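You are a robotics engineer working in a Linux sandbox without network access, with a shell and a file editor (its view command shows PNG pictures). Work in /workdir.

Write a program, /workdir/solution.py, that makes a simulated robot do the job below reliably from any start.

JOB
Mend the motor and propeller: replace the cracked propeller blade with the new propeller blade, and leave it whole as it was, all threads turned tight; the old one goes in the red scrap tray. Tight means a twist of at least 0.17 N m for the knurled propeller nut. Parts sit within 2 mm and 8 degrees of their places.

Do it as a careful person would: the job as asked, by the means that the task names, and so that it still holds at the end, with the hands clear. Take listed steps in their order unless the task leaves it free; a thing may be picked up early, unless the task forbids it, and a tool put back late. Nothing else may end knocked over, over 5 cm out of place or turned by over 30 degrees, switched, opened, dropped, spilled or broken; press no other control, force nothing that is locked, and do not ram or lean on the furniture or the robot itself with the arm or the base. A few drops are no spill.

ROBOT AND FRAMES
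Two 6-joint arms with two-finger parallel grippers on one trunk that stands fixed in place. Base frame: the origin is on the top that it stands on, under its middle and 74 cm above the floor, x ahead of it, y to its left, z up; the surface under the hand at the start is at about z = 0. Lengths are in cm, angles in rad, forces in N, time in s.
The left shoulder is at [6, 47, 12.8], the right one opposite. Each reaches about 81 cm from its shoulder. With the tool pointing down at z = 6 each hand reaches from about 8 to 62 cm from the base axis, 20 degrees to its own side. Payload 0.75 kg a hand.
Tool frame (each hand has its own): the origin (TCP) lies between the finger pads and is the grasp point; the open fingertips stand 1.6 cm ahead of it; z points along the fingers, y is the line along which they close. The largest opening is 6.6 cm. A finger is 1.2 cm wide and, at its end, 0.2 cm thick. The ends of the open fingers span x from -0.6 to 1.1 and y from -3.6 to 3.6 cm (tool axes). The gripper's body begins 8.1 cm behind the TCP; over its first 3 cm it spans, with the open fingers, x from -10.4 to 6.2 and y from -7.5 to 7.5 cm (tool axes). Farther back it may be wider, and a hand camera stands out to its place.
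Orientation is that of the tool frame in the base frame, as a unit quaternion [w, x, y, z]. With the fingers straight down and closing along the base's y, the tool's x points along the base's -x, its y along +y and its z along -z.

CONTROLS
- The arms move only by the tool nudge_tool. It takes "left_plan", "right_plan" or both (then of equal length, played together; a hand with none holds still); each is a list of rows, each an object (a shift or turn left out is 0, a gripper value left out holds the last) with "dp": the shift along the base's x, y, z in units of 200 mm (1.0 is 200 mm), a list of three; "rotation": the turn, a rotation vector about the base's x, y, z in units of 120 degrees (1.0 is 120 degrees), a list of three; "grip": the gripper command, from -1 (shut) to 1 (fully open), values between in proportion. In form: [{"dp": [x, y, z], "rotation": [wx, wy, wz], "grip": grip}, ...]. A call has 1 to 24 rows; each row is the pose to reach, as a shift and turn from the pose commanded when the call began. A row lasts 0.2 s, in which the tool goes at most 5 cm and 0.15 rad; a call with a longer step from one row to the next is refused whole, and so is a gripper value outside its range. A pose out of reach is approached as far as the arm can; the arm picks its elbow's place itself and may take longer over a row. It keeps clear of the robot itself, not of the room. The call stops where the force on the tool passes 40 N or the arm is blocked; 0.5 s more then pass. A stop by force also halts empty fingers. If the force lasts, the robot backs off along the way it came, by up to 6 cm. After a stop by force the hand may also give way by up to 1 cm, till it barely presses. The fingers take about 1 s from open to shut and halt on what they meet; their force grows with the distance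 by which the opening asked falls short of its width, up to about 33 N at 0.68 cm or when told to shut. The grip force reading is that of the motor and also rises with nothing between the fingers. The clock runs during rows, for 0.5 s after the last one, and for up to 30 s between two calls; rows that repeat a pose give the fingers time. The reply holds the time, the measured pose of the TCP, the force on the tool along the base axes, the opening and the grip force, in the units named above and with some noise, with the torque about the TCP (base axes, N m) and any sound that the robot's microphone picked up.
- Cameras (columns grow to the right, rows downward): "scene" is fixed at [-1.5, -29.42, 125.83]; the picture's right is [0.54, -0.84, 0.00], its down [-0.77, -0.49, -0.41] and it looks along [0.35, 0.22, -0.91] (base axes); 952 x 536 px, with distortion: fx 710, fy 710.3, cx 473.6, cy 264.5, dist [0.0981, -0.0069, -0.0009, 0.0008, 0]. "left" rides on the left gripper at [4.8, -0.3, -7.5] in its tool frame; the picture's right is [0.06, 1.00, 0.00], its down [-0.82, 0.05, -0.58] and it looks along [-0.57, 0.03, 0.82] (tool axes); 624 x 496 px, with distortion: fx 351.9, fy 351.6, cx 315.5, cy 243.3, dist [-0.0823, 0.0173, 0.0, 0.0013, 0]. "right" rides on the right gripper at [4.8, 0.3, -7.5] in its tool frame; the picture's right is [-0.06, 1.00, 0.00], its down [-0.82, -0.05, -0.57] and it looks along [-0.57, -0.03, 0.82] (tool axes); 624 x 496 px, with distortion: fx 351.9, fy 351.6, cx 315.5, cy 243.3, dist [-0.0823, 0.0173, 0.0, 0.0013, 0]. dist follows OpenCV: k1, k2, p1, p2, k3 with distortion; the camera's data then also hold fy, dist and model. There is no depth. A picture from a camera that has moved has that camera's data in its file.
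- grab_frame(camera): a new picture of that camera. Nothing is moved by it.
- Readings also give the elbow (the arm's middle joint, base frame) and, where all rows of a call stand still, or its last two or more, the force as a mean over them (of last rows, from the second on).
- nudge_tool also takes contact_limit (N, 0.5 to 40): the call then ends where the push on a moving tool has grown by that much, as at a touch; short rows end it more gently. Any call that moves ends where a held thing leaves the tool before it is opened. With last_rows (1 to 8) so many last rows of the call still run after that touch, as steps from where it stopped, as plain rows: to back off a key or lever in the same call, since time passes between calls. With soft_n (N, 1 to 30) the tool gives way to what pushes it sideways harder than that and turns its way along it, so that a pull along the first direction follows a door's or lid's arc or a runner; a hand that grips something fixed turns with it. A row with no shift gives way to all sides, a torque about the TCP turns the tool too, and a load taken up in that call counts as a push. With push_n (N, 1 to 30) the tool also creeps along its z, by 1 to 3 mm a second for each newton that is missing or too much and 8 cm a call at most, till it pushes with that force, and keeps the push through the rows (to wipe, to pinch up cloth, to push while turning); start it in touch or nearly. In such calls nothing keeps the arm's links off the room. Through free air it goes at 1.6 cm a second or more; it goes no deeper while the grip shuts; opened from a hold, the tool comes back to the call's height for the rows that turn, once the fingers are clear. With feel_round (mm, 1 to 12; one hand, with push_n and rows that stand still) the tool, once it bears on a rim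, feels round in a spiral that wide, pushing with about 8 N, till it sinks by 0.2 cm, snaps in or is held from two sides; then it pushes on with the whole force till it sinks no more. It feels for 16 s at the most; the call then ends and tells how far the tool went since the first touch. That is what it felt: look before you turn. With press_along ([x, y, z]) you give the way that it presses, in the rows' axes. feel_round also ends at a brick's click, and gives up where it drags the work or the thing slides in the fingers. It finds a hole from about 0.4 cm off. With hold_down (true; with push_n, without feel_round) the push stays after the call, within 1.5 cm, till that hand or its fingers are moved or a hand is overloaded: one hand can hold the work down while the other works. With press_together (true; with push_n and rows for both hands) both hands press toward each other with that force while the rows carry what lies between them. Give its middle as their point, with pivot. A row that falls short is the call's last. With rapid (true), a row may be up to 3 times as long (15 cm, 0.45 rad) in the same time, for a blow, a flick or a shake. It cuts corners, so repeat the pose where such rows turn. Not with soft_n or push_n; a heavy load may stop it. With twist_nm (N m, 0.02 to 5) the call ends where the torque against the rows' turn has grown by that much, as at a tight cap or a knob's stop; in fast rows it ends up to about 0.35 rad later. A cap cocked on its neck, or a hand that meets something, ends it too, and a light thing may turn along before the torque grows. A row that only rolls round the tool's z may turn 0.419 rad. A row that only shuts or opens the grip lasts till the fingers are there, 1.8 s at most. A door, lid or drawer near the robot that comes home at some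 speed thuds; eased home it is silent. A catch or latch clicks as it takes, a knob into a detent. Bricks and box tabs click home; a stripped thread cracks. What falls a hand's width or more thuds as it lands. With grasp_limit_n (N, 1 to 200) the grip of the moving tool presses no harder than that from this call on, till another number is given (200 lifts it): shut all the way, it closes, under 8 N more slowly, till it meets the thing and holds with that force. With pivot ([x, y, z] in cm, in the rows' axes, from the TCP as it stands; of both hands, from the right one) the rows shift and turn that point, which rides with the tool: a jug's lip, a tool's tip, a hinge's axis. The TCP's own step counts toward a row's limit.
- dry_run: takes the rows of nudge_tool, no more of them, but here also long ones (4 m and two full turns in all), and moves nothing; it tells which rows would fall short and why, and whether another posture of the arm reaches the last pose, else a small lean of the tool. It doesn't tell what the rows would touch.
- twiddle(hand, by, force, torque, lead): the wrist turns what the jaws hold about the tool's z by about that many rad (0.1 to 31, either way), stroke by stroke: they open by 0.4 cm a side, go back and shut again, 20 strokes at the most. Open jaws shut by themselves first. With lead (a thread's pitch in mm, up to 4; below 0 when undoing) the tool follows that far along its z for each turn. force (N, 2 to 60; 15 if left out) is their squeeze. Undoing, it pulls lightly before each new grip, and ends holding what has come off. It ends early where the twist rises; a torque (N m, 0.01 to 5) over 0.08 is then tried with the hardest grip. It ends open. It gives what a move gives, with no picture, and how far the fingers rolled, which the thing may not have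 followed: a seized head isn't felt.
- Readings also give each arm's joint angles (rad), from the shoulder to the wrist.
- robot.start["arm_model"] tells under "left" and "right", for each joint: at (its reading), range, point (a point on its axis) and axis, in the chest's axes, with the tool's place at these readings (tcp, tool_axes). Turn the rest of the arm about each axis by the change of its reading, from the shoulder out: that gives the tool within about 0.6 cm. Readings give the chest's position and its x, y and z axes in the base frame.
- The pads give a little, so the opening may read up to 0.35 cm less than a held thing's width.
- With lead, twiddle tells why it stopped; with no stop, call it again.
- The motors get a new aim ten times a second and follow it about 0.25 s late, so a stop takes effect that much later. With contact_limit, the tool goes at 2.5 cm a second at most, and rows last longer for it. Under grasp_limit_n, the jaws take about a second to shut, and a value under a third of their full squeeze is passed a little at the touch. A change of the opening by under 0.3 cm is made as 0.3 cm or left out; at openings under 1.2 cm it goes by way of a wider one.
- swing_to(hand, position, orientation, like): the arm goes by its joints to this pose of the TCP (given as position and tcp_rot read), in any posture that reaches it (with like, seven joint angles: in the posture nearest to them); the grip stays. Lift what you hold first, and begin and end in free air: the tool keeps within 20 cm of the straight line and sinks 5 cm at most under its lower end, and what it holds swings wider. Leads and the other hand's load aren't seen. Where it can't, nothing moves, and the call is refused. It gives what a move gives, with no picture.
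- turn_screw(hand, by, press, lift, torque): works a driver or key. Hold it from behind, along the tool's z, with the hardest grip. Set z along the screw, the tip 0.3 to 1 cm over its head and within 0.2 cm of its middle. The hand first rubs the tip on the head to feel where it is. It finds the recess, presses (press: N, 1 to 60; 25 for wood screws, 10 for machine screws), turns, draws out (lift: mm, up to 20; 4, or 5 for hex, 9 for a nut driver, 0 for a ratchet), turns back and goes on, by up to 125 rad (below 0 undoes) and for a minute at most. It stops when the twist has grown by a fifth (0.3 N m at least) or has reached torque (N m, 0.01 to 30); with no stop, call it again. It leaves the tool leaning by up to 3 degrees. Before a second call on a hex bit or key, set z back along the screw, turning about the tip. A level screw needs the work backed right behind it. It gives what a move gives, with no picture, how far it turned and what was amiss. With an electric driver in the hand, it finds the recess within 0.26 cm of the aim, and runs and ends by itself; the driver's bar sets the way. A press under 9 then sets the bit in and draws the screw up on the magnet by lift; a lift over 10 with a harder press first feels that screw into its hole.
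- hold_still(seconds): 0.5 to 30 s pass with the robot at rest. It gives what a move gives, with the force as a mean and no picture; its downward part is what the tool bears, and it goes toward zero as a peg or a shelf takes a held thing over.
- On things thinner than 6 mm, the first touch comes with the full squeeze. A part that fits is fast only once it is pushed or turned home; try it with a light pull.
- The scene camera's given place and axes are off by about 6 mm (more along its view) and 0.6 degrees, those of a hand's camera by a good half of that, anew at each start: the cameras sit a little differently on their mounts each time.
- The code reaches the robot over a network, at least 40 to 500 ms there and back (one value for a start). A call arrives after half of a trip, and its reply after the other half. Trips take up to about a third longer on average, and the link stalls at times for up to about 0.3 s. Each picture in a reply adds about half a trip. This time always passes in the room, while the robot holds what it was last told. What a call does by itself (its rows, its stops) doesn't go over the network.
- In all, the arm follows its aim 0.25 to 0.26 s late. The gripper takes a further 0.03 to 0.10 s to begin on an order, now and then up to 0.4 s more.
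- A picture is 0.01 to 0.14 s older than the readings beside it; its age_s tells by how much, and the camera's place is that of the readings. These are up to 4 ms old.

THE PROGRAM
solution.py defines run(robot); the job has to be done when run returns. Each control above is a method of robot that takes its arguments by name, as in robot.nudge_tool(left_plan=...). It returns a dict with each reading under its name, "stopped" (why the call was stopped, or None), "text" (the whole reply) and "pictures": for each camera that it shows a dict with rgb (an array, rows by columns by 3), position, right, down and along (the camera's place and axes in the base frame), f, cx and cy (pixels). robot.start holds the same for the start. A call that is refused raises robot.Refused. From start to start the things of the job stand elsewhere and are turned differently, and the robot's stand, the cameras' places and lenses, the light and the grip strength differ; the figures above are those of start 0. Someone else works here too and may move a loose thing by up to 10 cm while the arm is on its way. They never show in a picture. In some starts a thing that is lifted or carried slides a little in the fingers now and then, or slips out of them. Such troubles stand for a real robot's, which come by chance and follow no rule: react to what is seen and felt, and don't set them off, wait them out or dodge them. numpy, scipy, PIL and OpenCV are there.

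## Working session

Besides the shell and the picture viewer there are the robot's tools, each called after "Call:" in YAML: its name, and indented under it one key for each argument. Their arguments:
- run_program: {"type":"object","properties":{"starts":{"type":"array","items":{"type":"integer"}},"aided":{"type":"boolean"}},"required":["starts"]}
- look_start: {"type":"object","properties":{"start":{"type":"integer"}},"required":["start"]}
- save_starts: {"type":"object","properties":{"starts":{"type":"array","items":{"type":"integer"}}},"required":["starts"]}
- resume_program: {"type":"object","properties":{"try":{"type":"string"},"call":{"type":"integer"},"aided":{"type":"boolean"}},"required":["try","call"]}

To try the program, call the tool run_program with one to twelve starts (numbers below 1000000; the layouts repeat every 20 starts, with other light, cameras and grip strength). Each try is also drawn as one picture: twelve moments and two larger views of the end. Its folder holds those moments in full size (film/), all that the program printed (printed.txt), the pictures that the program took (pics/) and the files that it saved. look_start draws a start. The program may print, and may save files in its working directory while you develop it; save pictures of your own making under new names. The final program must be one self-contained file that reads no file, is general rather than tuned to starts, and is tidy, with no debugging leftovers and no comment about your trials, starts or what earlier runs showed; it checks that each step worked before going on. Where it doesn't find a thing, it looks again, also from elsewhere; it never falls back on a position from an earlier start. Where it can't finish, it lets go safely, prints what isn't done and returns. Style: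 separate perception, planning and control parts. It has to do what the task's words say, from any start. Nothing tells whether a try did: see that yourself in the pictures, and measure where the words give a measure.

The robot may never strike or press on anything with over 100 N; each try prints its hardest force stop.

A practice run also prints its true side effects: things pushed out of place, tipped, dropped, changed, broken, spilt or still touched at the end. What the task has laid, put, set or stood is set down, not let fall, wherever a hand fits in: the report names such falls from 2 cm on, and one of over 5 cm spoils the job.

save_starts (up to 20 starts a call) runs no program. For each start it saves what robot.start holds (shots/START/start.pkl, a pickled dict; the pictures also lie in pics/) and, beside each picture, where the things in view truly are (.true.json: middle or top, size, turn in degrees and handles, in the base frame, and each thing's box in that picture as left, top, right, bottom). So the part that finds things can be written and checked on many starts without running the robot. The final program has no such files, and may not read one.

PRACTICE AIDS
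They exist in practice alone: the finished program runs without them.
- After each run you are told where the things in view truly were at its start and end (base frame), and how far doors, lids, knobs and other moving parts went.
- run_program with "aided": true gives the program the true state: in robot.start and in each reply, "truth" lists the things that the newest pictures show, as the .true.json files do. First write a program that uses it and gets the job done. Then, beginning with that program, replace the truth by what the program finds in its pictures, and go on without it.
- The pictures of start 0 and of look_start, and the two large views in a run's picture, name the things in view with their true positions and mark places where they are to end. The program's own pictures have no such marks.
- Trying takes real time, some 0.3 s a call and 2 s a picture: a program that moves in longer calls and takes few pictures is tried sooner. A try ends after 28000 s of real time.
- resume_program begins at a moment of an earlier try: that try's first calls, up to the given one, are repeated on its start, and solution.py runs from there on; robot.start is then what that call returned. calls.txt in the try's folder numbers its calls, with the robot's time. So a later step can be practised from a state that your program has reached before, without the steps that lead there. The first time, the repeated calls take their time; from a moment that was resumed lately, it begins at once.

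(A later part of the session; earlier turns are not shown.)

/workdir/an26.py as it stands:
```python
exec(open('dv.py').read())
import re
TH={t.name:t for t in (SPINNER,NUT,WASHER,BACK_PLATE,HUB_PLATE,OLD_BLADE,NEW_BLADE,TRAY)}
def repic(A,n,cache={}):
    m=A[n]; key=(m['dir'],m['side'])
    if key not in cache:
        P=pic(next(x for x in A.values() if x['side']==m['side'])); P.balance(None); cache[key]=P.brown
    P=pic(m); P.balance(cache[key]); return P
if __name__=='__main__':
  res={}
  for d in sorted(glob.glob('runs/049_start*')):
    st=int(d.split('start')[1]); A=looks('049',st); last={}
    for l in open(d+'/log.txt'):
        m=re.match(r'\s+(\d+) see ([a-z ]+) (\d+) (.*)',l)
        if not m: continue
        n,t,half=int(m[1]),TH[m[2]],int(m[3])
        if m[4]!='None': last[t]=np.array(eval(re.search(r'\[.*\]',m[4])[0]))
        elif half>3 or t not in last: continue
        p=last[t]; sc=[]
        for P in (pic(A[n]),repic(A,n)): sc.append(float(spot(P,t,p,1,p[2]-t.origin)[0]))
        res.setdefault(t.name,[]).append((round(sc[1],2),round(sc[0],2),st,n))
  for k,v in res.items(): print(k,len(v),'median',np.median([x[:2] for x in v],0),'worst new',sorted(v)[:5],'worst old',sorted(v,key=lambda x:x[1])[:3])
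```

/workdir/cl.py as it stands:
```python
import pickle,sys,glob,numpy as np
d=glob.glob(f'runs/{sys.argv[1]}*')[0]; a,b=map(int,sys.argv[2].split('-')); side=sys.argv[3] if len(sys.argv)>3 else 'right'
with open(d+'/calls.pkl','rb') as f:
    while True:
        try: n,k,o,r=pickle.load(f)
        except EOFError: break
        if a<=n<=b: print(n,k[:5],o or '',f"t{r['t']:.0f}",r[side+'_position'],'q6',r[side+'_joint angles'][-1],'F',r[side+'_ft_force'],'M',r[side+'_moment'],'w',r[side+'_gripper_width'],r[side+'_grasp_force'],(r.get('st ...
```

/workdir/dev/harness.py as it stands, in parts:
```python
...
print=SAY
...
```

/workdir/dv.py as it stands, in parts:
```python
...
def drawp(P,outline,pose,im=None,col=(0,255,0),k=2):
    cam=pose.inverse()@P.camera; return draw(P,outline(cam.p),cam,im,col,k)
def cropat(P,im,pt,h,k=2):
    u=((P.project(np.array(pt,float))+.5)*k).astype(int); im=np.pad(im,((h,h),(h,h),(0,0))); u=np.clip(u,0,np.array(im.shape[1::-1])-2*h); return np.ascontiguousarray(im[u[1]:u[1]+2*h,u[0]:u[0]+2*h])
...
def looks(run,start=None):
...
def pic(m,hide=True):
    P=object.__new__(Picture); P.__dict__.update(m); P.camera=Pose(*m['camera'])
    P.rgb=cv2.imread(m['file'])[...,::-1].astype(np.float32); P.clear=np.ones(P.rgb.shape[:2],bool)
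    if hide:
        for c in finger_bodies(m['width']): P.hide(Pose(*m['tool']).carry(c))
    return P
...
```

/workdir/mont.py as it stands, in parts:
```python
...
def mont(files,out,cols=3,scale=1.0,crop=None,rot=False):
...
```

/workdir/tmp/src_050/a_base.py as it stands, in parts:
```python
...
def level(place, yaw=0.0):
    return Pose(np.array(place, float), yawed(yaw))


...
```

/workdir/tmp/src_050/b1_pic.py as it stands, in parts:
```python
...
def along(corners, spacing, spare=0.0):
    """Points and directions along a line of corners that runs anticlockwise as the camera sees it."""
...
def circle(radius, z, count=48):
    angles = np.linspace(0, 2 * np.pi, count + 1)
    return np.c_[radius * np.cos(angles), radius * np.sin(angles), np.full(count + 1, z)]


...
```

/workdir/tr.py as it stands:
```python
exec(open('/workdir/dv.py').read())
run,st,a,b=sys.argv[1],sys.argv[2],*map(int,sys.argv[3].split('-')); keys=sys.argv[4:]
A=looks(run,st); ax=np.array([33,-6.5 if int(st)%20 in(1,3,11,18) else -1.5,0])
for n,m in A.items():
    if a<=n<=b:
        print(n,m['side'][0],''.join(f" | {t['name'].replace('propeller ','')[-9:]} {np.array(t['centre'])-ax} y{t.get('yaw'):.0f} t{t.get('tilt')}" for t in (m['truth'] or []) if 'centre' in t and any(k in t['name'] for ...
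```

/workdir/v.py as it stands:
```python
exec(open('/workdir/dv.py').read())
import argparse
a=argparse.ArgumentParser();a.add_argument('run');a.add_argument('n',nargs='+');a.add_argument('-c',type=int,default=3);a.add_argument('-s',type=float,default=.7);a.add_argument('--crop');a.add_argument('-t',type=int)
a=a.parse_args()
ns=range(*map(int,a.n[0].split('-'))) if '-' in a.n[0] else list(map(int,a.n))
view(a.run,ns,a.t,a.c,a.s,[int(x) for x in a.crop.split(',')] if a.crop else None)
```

View /workdir/tmp/m.png

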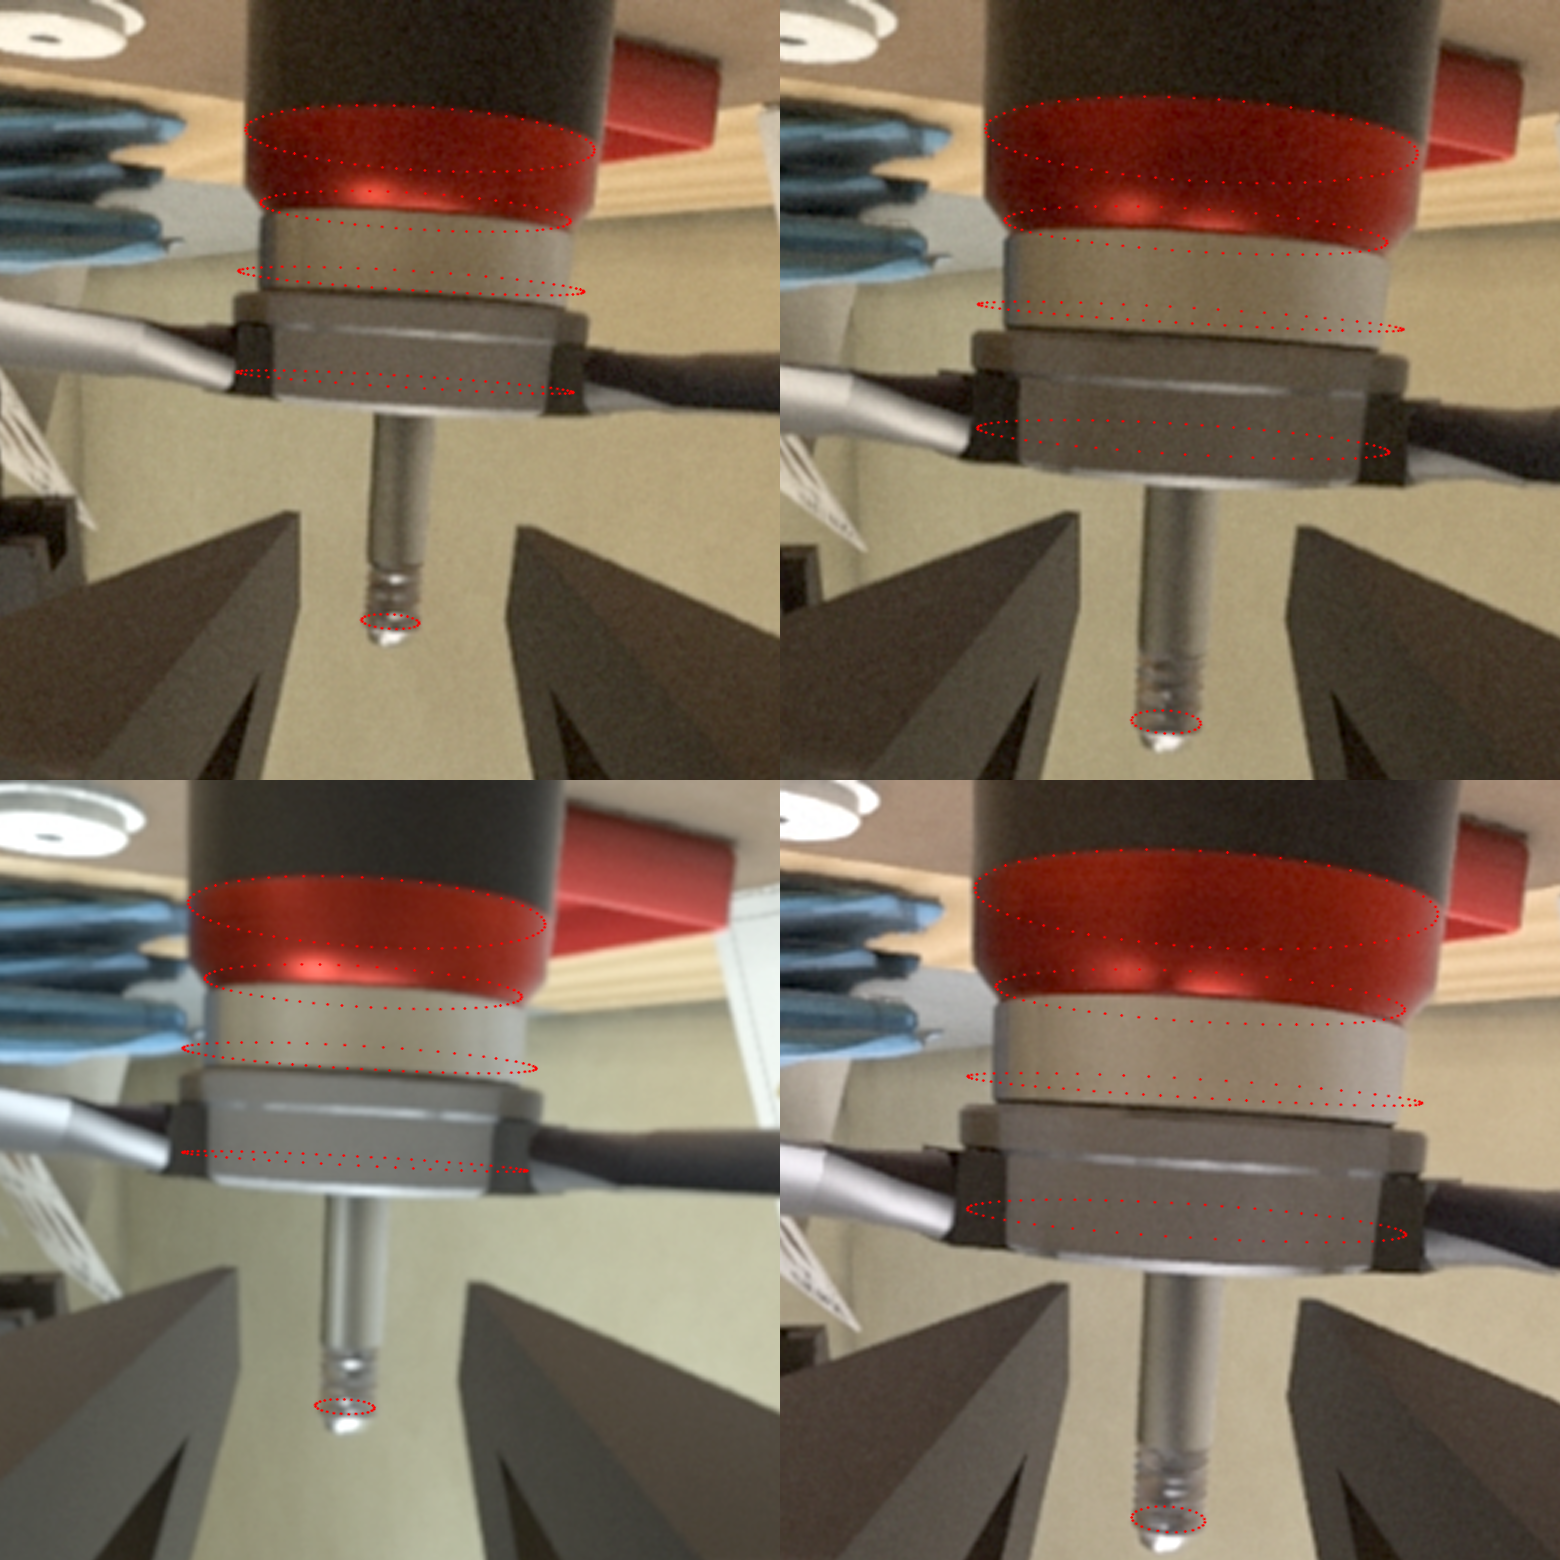

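```bash
cd /workdir && cat > an35.py <<'E'
from an26 import *
ims=[]
for run,st in (('049',22),('050',51)):
    A=looks(run,st); ns=[n for n,m in A.items() if m['side']=='left' and 5.5<m['width']<6][:3]
    for n in ns:
        m=A[n]; P=pic(m); P.rgb=255*(P.rgb/255)**.7; print(n,m['jump'],m['agreeing'],m['tool'][0])
        im=drawp(P,lambda e:[along(circle(2.15,9.8),.2),along(circle(2.15,8.6),.2),along(circle(1.9,7.7),.2)],level([0,0,0]),None,(255,0,255),k=2)
        im=drawp(P,bell_outline,level([0,0,0]),im,k=2)
        ims.append(cropat(P,im,[0,0,6],260))
mont(ims,'tmp/m.png',3)
E
python3 an35.py
```

```text
85 [ 0.04 -0.39  0.12] [0.71 0.4  0.84 0.94 0.64] [-3.9   6.48 16.55]
87 [-0.23  0.09  0.4 ] [0.42 0.45 1.   0.94 1.  ] [-3.76  6.4   8.87]
90 [-0.01  0.01 -0.07] [0.04 0.04 1.   0.9  1.  ] [-2.    3.84  6.45]
94 [-0.03 -0.29  0.04] [0.74 0.5  0.77 0.97 0.54] [-3.51  6.81 16.63]
96 [-0.34  0.18  0.23] [0.36 0.45 0.97 0.94 1.  ] [-3.62  6.62  8.9 ]
100 [ 0.01  0.06 -0.07] [0.06 0.   1.   0.87 1.  ] [-1.84  4.    6.39]
```

View /workdir/tmp/m.png

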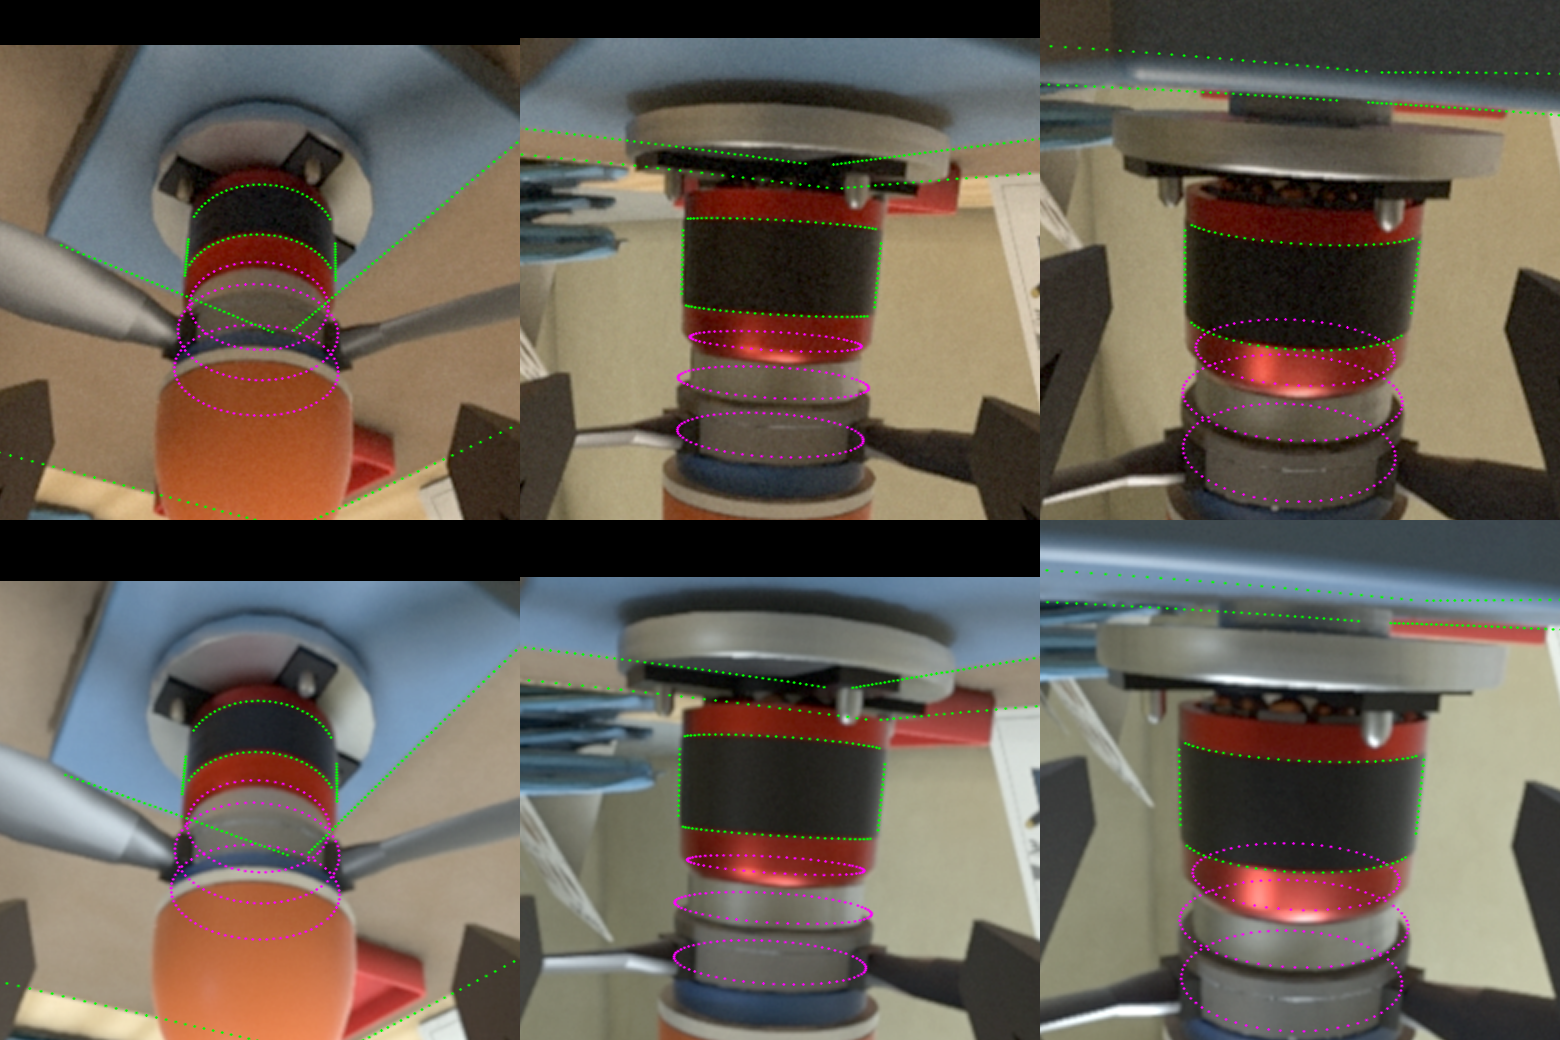

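```bash
cd /workdir && sed -n '/^\[10\]/,/^\[15\]/p' runs/050_start59/log.txt | cut -c1-250; python3 tr.py 050 59 260-380 hub; sed -n '/^\[13\]/,$p' runs/050_start67/log.txt | cut -c1-150
```

```text
[10] hold the hub down #285 t423 p32
   286 bear 0 [-0.2  2.4 -1.4]
   301 bear 8 [ 1.1 -4.   8.1]
   302 grip l 0.67
   303 bear 12 [ 3.1 -5.3 12.9]
[11] scrap the cracked blade #303 t444 p34
   306 hub [0.13 0.14 9.8 ] -45.71
   308 hub [-0.01  0.04  9.8 ] -38.09
   312 grip r 1.22
   325 jump [-0.34 -0.23 -0.32] [0.84 0.  ]
   333 ease False err [-0.06 -0.13  1.41] push 3.56 thing [ 12.12 -24.51   2.41]
   T  | or bell [-0.1  0.2  8.8] y33 t1 | rey hub [-0.1  0.2  9.2] y-37 t1 | blade [-17.1 -16.3   0.3] y-90 t5 | blade [0.9 6.2 9.3] y80 t1 | blade [-5.8 -2.2  9.3] y-157 t1 | d blade [ 11.7 -19.5   1.9] y97 t5
[12] let go of the hub #335 t482 p41
   338 bear 0 [ 1.5 -3.2 -2. ]
   343 ANCHOR left
   345 ANCHOR left
   347 ANCHOR left
[13] fit the new blade #349 t507 p41
   352 see new blade 3 (array([-16.49, -12.43,   0.86]), -90)
   354 see new blade 3 (array([-16.47, -12.41,   0.86]), -90)
   356 see new blade 1 (array([-16.45, -12.41,   0.85]), -90)
   364 ease False err [-0.02 -0.13  0.73] push 3.99 pinch [-16.48 -13.14  -0.04]
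   364 floor [-0.   -0.01 -0.04]
   373 grip r 1.01
   377 hub [-0.13  0.06  9.8 ] -37.56
   379 hub [-0.13  0.05  9.8 ] -37.46
   391 ease True err [ 0.    0.02 -0.14] push 1.27 thing [ 0.94 -0.78 10.18]
   395 grip r 0.0
   410 ease False err [0.11 0.02 0.08] push 7.53 pinch [ 1.04 -0.78  9.83]
     share is_yellow 0.36
   T  | or bell [-0.1  0.1  8.8] y35 t0 | rey hub [-0.1  0.1  9.2] y-36 t0 | blade [ 4.9 -3.4  9.1] y-35 t4 | blade [0.4 6.2 9.1] y86 t4 | blade [-5.7 -2.3  9. ] y-157 t5 | d blade [ 11.7 -19.5   1.9] y97 t5
[14] put on the hub plate #413 t584 p47
   417 see hub plate 3 (array([ -9.83, -12.5 ,   1.09]), 0)
   419 see hub plate 1 (array([ -9.84, -12.52,   1.09]), 0)
   424 ease False err [-0.14 -0.08  1.14] push 7.6 pinch [ -9.97 -12.59   1.23]
   424 floor [-0.02  0.03  0.14]
   432 grip r 4.23
   437 held [ 0.39 -0.01  1.94] [-0.  0. -0.] shaft [-0.03  0.07 13.  ]
   451 ease True err [-0.07 -0.08 -0.29] push -1.32 thing [-0.13 -0.05 12.21]
   463 ease False err [0.06 0.11 0.45] push 5.79 thing [-0.1  -0.    9.85]
   467 on motor hub plate [-0.07 -0.02  9.85]
[15] put on the back plate #467 t646 p51
263 r  | grey hub [-0.2  0.1  9.2] y-61 t0 | hub plate [-0.2  0.  10.2] y30 t1
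278 r  | grey hub [-0.2  0.1  9.2] y-61 t0
291 l  | grey hub [-0.2  0.1  9.2] y-60 t0
295 l  | grey hub [-0.1  0.   9.2] y-59 t0
306 r  | grey hub [-0.1  0.1  9.2] y-38 t0
308 r  | grey hub [-0.1  0.1  9.2] y-38 t0
314 r  | grey hub [-0.1  0.1  9.2] y-39 t2
317 r  | grey hub [-0.1  0.1  9.3] y-39 t3
321 r  | grey hub [-0.1  0.1  9.2] y-38 t1
325 r  | grey hub [-0.1  0.2  9.2] y-38 t1
327 r  | grey hub [-0.1  0.2  9.2] y-38 t1
352 r  | grey hub [-0.2  0.1  9.2] y-38 t0
354 r  | grey hub [-0.2  0.1  9.2] y-38 t0
356 r  | grey hub [-0.2  0.1  9.2] y-38 t0
377 r  | grey hub [-0.2  0.1  9.2] y-38 t0
379 r  | grey hub [-0.2  0.1  9.2] y-38 t0
[13] fit the new blade #303 t523 p38
   306 see new blade 3 (array([-17.18, -16.31,   0.88]), -88)
   308 see new blade 1 (array([-17.15, -16.17,   0.89]), -89)
   310 ease False err [-0.02 -0.08  1.21] push 8.13 pinch [-17.16 -16.86   0.48]
   310 floor [0.02 0.07 0.44]
   320 UNSETTLED [0.07 0.22 0.48] [ 2.7  2.2 -2. ]
   321 grip r 0.0
   325 see new blade 3 (array([-17.17, -16.3 ,   0.88]), -88)
   329 see new blade 1 (array([-17.15, -16.14,   0.89]), -88)
   331 ease False err [-0.06 -0.17  1.21] push 12.92 pinch [-17.19 -16.91   0.47]
   331 floor [0.02 0.06 0.44]
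   342 grip r 1.02
   346 hub [-0.04 -0.02  9.8 ] -59.43
   348 hub [-0.04 -0.01  9.8 ] -59.58
   367 ease False err [ 0.07 -0.03  0.13] push 5.34 thing [ 0.71 -1.21 10.46]
   370 hub [-0.02  0.    9.8 ] -59.11
   383 ease False err [0.03 0.   0.18] push 3.73 thing [ 0.7  -1.17 10.49]
   386 hub [-0.04  0.04  9.8 ] -59.02
   399 ease False err [0.04 0.05 0.17] push 4.45 thing [ 0.73 -1.16 10.48]
   403 hub [0.   0.06 9.8 ] -57.96
   418 ease False err [-0.04  0.03  0.29] push 5.41 thing [ 0.64 -1.   10.6 ]
   420 UNSETTLED [0.15 0.1  0.27] [7.5 9.6 2.3]
   421 hub [0.01 0.07 9.8 ] -58.05
   428 ease False err [0.01 0.02 0.31] push 5.7 thing [ 0.83 -1.2  10.62]
   433 hub [-0.    0.08  9.8 ] -58.2
   441 ease False err [0.01 0.09 0.28] push 4.58 thing [ 0.63 -0.86 10.6 ]
FAILED 13 442 Unfinished('the new blade does not go onto its pin') drive:1881|attempt:1311|fit_blade:1632|lay_on_pin:1660
```

```bash
cd /workdir && python3 cl.py 050_start67 305-343 right | cut -c1-120; python3 tr.py 050 67 346-440 "r blade" | cut -c1-200 | head -4; python3 v.py 050 306 308 329 346 348 370 -t 67 -s 0.75; grep -h -B1 floor runs/049*/log.txt runs/050*/log.txt | grep -A1 "pinch \[-1[5-8]" | grep floor | awk '{print $NF}' | tr '\n' ' '
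```

```text
305 nudge  t530 [16.04, -18.69, 4.76] q6 2.686 F [0.7, 1.1, 4.3] M [-0.18, 0.04, 0.04] w 2.79 0.0 
307 nudge  t533 [15.8, -19.19, 2.56] q6 2.632 F [0.3, 1.4, 3.7] M [-0.22, 0.07, 0.07] w 2.79 0.1 
309 nudge  t536 [15.66, -19.08, 1.41] q6 2.613 F [1.1, 0.7, 3.8] M [-0.21, 0.07, 0.05] w 2.79 0.0 
310 nudge  t538 [15.65, -19.09, 1.37] q6 2.613 F [0.2, -2.6, 11.6] M [-0.23, -0.11, -0.06] w 2.79 0.1 
311 nudge  t539 [15.69, -18.92, 2.04] q6 2.606 F [0.0, 1.4, -4.0] M [0.17, -0.06, -0.06] w 2.79 0.0 
312 nudge  t540 [15.67, -19.15, 1.46] q6 2.611 F [0.5, -1.9, 2.3] M [-0.19, 0.13, -0.02] w 2.79 0.1 
313 nudge  t542 [15.64, -19.01, 2.06] q6 2.601 F [0.2, 2.4, -3.7] M [0.01, -0.04, 0.0] w 2.79 0.0 
314 nudge  t543 [15.62, -19.22, 1.49] q6 2.604 F [-0.9, -3.5, 1.2] M [-0.02, 0.05, -0.01] w 2.79 0.0 
315 nudge  t544 [15.76, -18.99, 1.98] q6 2.609 F [1.6, 0.2, -3.7] M [0.01, 0.01, 0.03] w 2.79 0.1 
316 nudge  t546 [15.62, -19.16, 1.4] q6 2.616 F [-0.4, -2.4, 1.6] M [-0.16, 0.14, -0.01] w 2.79 0.1 
317 nudge  t547 [15.78, -18.9, 1.97] q6 2.613 F [1.7, 1.3, -2.9] M [-0.16, 0.1, 0.0] w 2.79 0.2 
318 nudge  t548 [15.66, -18.93, 1.63] q6 2.616 F [0.3, -2.4, 1.5] M [-0.03, -0.01, 0.06] w 2.79 0.1 
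319 nudge  t550 [15.69, -19.03, 1.68] q6 2.613 F [-0.4, -2.2, -2.4] M [0.06, 0.0, -0.02] w 2.79 0.1 
320 nudge  t551 [15.79, -18.7, 2.26] q6 2.625 F [2.7, 2.2, -2.0] M [-0.18, 0.13, -0.01] w 2.79 0.1 
321 nudge  t552 [15.72, -18.66, 2.27] q6 2.618 F [0.3, 3.0, -2.1] M [-0.14, 0.03, 0.03] w 0.0 25.9 
322 nudge  t554 [15.77, -18.66, 2.28] q6 2.62 F [2.1, 2.4, -2.7] M [0.0, 0.01, 0.02] w 2.79 0.0 
323 nudge  t555 [15.89, -18.64, 5.27] q6 2.649 F [0.6, -0.3, -4.5] M [0.16, -0.03, -0.03] w 2.79 0.0 
324 nudge  t556 [16.03, -18.7, 4.35] q6 2.628 F [0.5, 1.4, 3.5] M [-0.18, 0.04, 0.09] w 2.79 0.1 
326 nudge  t560 [15.81, -18.85, 2.53] q6 2.621 F [0.4, 0.6, 4.6] M [-0.21, 0.07, 0.01] w 2.79 0.1 
327 nudge  t561 [15.8, -18.81, 2.96] q6 2.616 F [1.5, 5.8, -0.9] M [-0.13, 0.06, 0.05] w 2.79 0.0 
328 nudge  t562 [15.68, -19.06, 2.68] q6 2.611 F [0.7, 3.3, 0.8] M [-0.2, 0.07, 0.05] w 2.79 0.1 
330 nudge  t565 [15.6, -19.16, 1.36] q6 2.608 F [0.0, -7.7, 15.6] M [-0.22, -0.14, -0.16] w 2.79 0.2 
331 nudge  t566 [15.61, -19.15, 1.36] q6 2.611 F [-1.5, -8.7, 14.4] M [-0.11, -0.11, -0.09] w 2.79 0.0 
332 nudge  t568 [15.58, -19.06, 1.77] q6 2.604 F [-0.3, -0.4, -5.2] M [0.17, -0.08, 0.02] w 2.79 0.1 
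333 nudge  t569 [15.7, -18.9, 1.88] q6 2.611 F [-1.1, 1.0, 1.5] M [-0.2, 0.01, 0.08] w 2.79 0.0 
334 nudge  t570 [15.65, -19.09, 1.38] q6 2.604 F [-1.1, -2.9, 0.2] M [0.18, -0.09, 0.01] w 2.79 0.1 
335 nudge  t572 [15.74, -18.92, 1.98] q6 2.611 F [0.6, 1.7, -4.0] M [0.13, -0.06, 0.01] w 2.79 0.1 
336 nudge  t573 [15.6, -19.23, 1.35] q6 2.608 F [-0.7, -6.5, 3.5] M [0.15, -0.14, -0.11] w 2.79 0.1 
337 nudge  t574 [15.68, -19.02, 1.88] q6 2.606 F [1.4, 0.6, -3.8] M [0.09, 0.01, -0.01] w 2.79 0.1 
338 nudge  t575 [15.59, -19.17, 1.4] q6 2.602 F [-1.2, -5.8, -0.6] M [0.18, -0.06, -0.03] w 2.79 0.0 
339 nudge  t577 [15.74, -18.95, 1.91] q6 2.606 F [-0.7, 0.7, -4.2] M [-0.05, 0.06, -0.03] w 2.79 0.0 
340 nudge  t578 [15.78, -18.61, 1.98] q6 2.611 F [2.1, 3.8, 1.3] M [-0.21, 0.04, 0.07] w 2.79 0.1 
341 nudge  t579 [15.62, -18.93, 1.5] q6 2.613 F [-0.8, -1.5, 0.9] M [0.11, 0.0, -0.01] w 2.79 0.0 
342 nudge  t581 [15.62, -18.99, 1.46] q6 2.616 F [-1.2, -3.0, 0.7] M [0.23, -0.07, -0.03] w 1.02 33.5 
343 nudge  t582 [15.76, -19.15, 4.04] q6 2.642 F [-0.6, -0.6, -5.5] M [0.2, -0.04, -0.02] w 1.02 32.6 
346 r  | blade [ 3.9 -7.3 12.8] y-59 t3 | blade [2.8 5.4 9.1] y61 t4 | blade [-6.2  0.1  9.1] y180 t4
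348 r  | blade [ 3.8 -6.3 10.9] y-60 t3 | blade [2.8 5.4 9.1] y61 t4 | blade [-6.2  0.1  9.1] y180 t4
370 r  | blade [ 3.7 -6.3 10.8] y-60 t1 | blade [2.8 5.4 9. ] y62 t5 | blade [-6.2  0.   9. ] y-180 t5
386 r  | blade [ 3.8 -6.2 11.1] y-59 t1 | blade [2.8 5.5 9. ] y62 t5 | blade [-6.2  0.1  9. ] y-180 t5
0.18] 0.38] ] 0.09] 0.09] 0.31] 0.22] ] 0.29] 0.19] 0.17] 0.18] 0.19] 0.18] ] 0.17] 0.17] -0.04] 0.14] 0.44] 0.44] 
```

View /workdir/tmp/m.png

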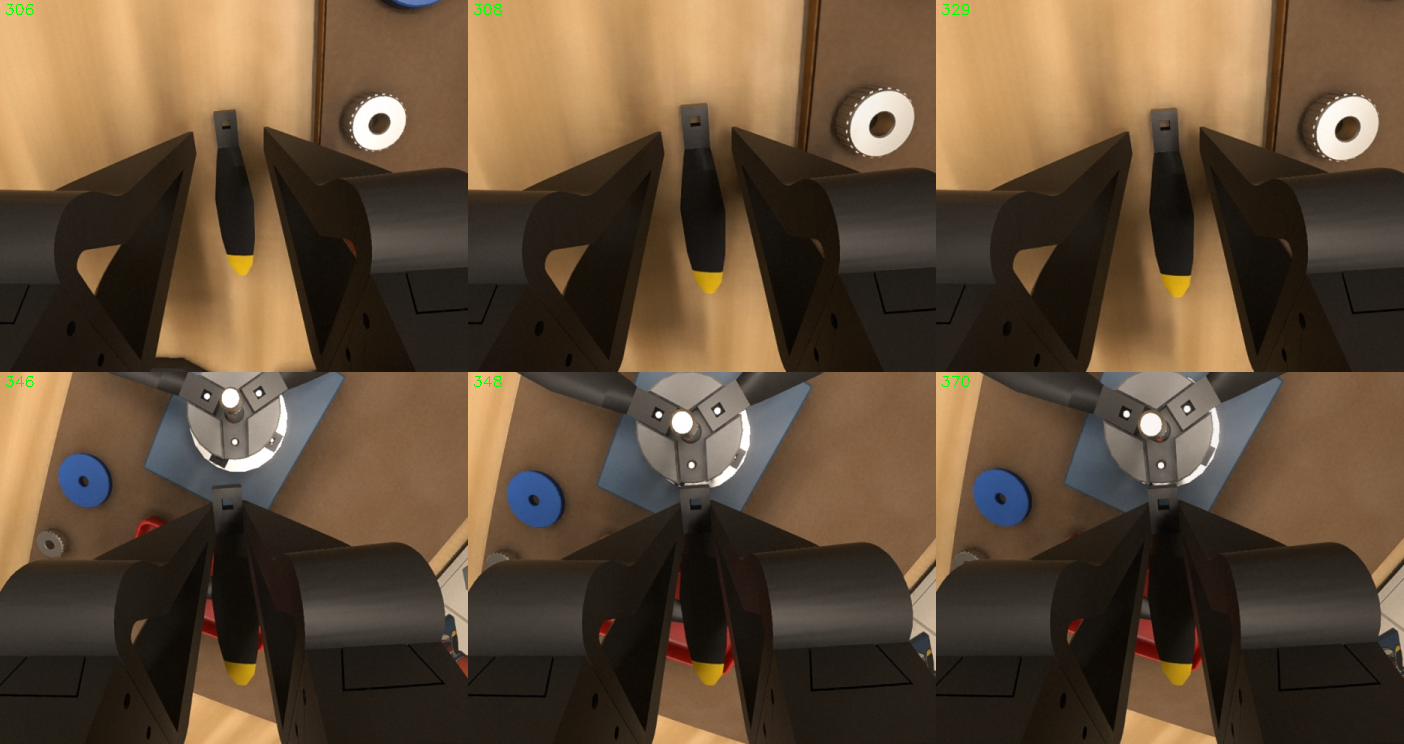

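```bash
cd /workdir && wc -l src/*.py && cat src/a_base.py src/a_dims.py src/b2_rig.py
```

```text
  107 src/a_base.py
   25 src/a_dims.py
  238 src/b1_pic.py
  102 src/b2_rig.py
  207 src/b3_things.py
  138 src/b4_plan.py
  322 src/c_arm.py
  127 src/d_bench.py
  517 src/e_job.py
   11 src/f_run.py
 1794 total
"""Replaces the cracked blade of a model propeller.

The right hand takes the propeller apart and builds it up again; the left hand
holds the motor bell against pulling and twisting and fetches the new blade.
All places are found with the hand cameras and are given in the rig frame: its
origin lies on the table under the motor's axis, its axes run along the board.
Lengths are in cm, angles in rad, forces in N.
"""
from collections import namedtuple
from itertools import islice

import cv2
import numpy as np
from scipy.spatial.transform import Rotation

# ---------------------------------------------------------------------------
# Geometry
# ---------------------------------------------------------------------------
DEG = np.pi / 180
UP = np.array([0.0, 0.0, 1.0])


def turn(vector):
    return Rotation.from_rotvec(vector).as_matrix()


def turn_of(matrix):
    return Rotation.from_matrix(matrix).as_rotvec()


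def yawed(angle):
    return turn([0, 0, angle])


def heading(angle):
    return np.array([np.cos(angle), np.sin(angle), 0.0])


def bearing(vector):
    return np.arctan2(vector[1], vector[0])


def wrapped(angle):
    return (angle + np.pi) % (2 * np.pi) - np.pi


def unit(vector):
    return vector / (np.linalg.norm(vector, axis=-1, keepdims=True) + 1e-12)


def at_height(place, z):
    return np.array([place[0], place[1], z])


def ramp(value, zero, one):
    """0 at `zero`, 1 at `one`, level beyond."""
    return np.clip((value - zero) / (one - zero), 0, 1)


def tool_facing(yaw, dip=90 * DEG):
    """Tool axes with the fingers pointing `dip` below the bearing `yaw`."""
    return yawed(yaw) @ turn([0, dip - np.pi / 2, 0]) @ np.diag([-1.0, 1.0, -1.0])


class Pose(namedtuple('Pose', 'p R')):
    """A place and axes."""

    def __matmul__(self, other):
        return Pose(self.p + self.R @ other.p, self.R @ other.R)

    def inverse(self):
        return Pose(-self.R.T @ self.p, self.R.T)

    def shifted(self, shift):
        return Pose(self.p + shift, self.R)

    def carry(self, points):
        return self.p + np.asarray(points) @ self.R.T

    @property
    def yaw(self):
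        return bearing(self.R[:, 0])


def level(place, yaw=0.0):
    return Pose(np.array(place, float), yawed(yaw))


def between(start, end, length, angle):
    """Poses that lead straight from start to end in steps no longer than this length and angle."""
    shift, spin = end.p - start.p, turn_of(end.R @ start.R.T)
    count = int(max(np.linalg.norm(shift) / length, np.linalg.norm(spin) / angle)) + 1
    return [Pose(start.p + shift * k / count, turn(spin * k / count) @ start.R) for k in range(1, count + 1)]


class Unfinished(Exception):
    """A step of the job cannot be done."""


class NoRoom(Unfinished):
    """A hand cannot get to where it is needed."""


class Mishap(Exception):
    """A step of the job has gone wrong and is worth another try."""


# ---------------------------------------------------------------------------
# Dimensions
# ---------------------------------------------------------------------------
FINGER = np.array([[-1.574, 0.403, -2.5], [-0.101, -0.017, 1.472], [0.875, 0.032, 1.602], [1.551, 1.775, -2.0]])
PINCH = np.array([0.33, 0.0, 1.55])     # the middle between the fingertips, in the tool frame
CORNER = FINGER[2] * [1, 0, 1]          # the same for their corners on the camera's side
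OPEN = 6.6
BOARD = (-13.0, 21.0, 28.0)             # near edge, far edge, half width
BOARD_TOP = 1.2
BELL_WIDTH, SHAFT_WIDTH = 4.1, 0.7      # as the fingers read them
HUB_TOP = 9.8
SHAFT_TOP = 13.0
PIN = 1.36                              # a blade pin's distance from the axis
THREAD_LEAD = 0.15 / (2 * np.pi)        # cm a radian
THREAD_TURN = 38.0                      # how far the nut turns from the shaft's end to its seat
STROKE = 5.2                            # how far the wrist turns the nut at a time
TIGHT = 0.31                            # N m at the wrist: the nut's 0.17 with room for friction and noise
PROBES = (0, 0, 0.08, -0.08, 0.16, -0.16)   # shifts along the line of sight at which a fit is tried


def pinching(point, R):
    """The tool's pose with the middle between the fingertips at `point`."""
    return Pose(point - R @ PINCH, R)


# ---------------------------------------------------------------------------
# Perception: the hand cameras and the rig
# ---------------------------------------------------------------------------
def given_mount(side):
    """The hand camera's pose in the tool frame as the robot gives it."""
    sign = 1 if side == 'left' else -1
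    ahead = unit(np.array([-0.574, 0.035 * sign, 0.818]))
    right = unit(np.cross(np.cross(ahead, [0.06 * sign, 0.998, 0.0]), ahead))
    return Pose(np.array([4.8, -0.3 * sign, -7.5]), np.array([right, np.cross(ahead, right), ahead]).T)


def find_mount(picture, side, width):
    """The camera's true seat on the hand, from the outline of the open fingers."""
    edges = []
    for sign in (1, -1):
        points, directions = along(FINGER * [1, sign, 1] + [0, sign * width / 2, 0], 0.15, 0.2)
        use = points[:, 2] > np.where(points[:, 0] > 0.5, -0.9, -2.1)
        edges.append((points[use], -sign * directions[use], finger_edge))
    place, axes = given_mount(side)
    camera = lambda x: Pose(place + 0.3 * x[:3], turn(0.25 * DEG * x[3:]) @ axes)
    x, _, agreeing = fit_outline(picture, lambda eye: edges, camera, 6, (35, 20, 8, 4, 3))
    return camera(x) if agreeing.min() > 0.5 else None


def finger_bodies(width):
    """Corners, in the tool frame, of two bodies that hold all that the camera sees of the fingers."""
    corners = np.vstack([FINGER, FINGER[1:3] + [0, 0.2, 0], [[1.6, 4.5, -2.5], [-1.5, 9, -3], [-3.0, 0.85, -6.3], [-3.0, 9, -6.3]]])
    return [(corners + [0, width / 2, 0]) * [1, sign, 1] for sign in (1, -1)]


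def rig_bodies(slot, top):
    """Corners of the bodies that hold the stand, the motor and the blades on it."""
    blades = [level(np.zeros(3), slot + angle * DEG).carry(np.vstack([oblong(11, 3.8, z, 7) for z in (8.0, 10.2)]))
              for angle in (0, 120, 240)]
    return [np.vstack([oblong(10, 12, z) for z in (BOARD_TOP, 3.2)]), np.vstack([circle(2.6, z, 12) for z in (3, top)])] + blades


def rig_outline(eye):
    points, directions = along(oblong(9.72, 11.72, 3.17), 0.2, 0.5)
    far = ((eye - points) * np.cross(directions, UP)).sum(1) < -0.3
    return [(*along(oblong(33.92, 56.0, BOARD_TOP, 4.0), 0.7, 0.5), board_edge), (points[far], directions[far], stand_edge)]


def fresh_rig_outline(eye):
    """The rig before any work, with the spinner in its place."""
    points, directions = silhouette(SPINNER.profile, eye - SPINNER.seat * UP, 0.3)
    return rig_outline(eye) + [(points + SPINNER.seat * UP, directions, edge_of(is_orange))]


def bell_outline(eye):
    """The rig with the black band between the motor bell's red rings, as it looks from the side."""
    edges = []
    for z, sense in ((5.3, -1), (7.0, 1)):
        points, directions = along(circle(2.1, z), 0.15)
        near = (unit(points * [1, 1, 0]) * unit((eye - points) * [1, 1, 0])).sum(1) > 0.3
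        edges.append((points[near], sense * directions[near], red_edge))
    points, directions = silhouette(((2.1, 5.45), (2.1, 6.85)), eye, 0.1)
    upright = abs(directions[:, 2]) > 0.9
    return rig_outline(eye) + edges + [(points[upright], directions[upright], darker_edge)]


def ring_mean(values, inner, outer, cell):
    """For each cell of a plan view, the mean of the values in a ring round it."""
    steps = np.arange(-int(outer / cell), int(outer / cell) + 1) * cell
    radius = np.hypot(*np.meshgrid(steps, steps))
    ring = ((radius >= inner) & (radius <= outer)).astype(np.float32)
    return cv2.filter2D(values.astype(np.float32), -1, ring / ring.sum(), borderType=cv2.BORDER_CONSTANT)


def find_rig(picture, middle, half):
    """Roughly where the motor's axis is: an orange spinner above a blue stand."""
    points, tone, shown = picture.plan_view(at_height(middle, 12.5), half, 0.25)
    orange = ring_mean(is_orange(tone) * shown, 0, 2.6, 0.25)
    _, tone, shown = picture.plan_view(at_height(middle, 3.2), half, 0.25)
    score = orange * ramp(ring_mean(is_blue(tone) * shown, 3.0, 5.5, 0.25), 0.0, 0.25)
    return at_height(points.reshape(-1, 3)[score.argmax()], 0) if score.max() > 0.3 else None


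def find_blades(picture):
    """The bearings of the rotor's three blades, from their yellow tips, or None."""
    bearings, fan = np.arange(360) * DEG, np.array([heading(angle) for angle in np.arange(360) * DEG])
    pixels = picture.project(np.linspace(10.6, 11.2, 5)[:, None, None] * fan + 9.4 * UP)
    yellow = (is_yellow(picture.tone(picture.colours(pixels))) * picture.shows(pixels)).mean(0)
    tips = np.convolve(np.tile(yellow.reshape(3, 120).sum(0), 3), np.hanning(9), 'same')[120:240]
    return bearings[tips.argmax()::120] if tips.max() > 3 else None


def find_cracked(picture):
    """The bearing of the rotor blade that shows white cracks, or None."""
    streaks, blades = {}, find_blades(picture)
    if blades is None:
        return None
    for angle in blades:
        foil = np.stack(np.meshgrid(np.arange(3.5, 9.8, 0.04), np.arange(-0.6, 0.6, 0.04), [9.5]), -1)[:, :, 0]
        pixels = picture.project(foil @ yawed(angle).T)
        light = picture.tone(picture.colours(pixels))[2].astype(np.float32)
        thin = cv2.morphologyEx(light, cv2.MORPH_TOPHAT, np.ones((1, 13)))
        streaks[wrapped(angle)] = ((thin > 0.25) * picture.shows(pixels)).mean()
    cracked, other = sorted(streaks, key=streaks.get, reverse=True)[:2]
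    return cracked if streaks[cracked] > max(0.05, 1.6 * streaks[other]) else None
```

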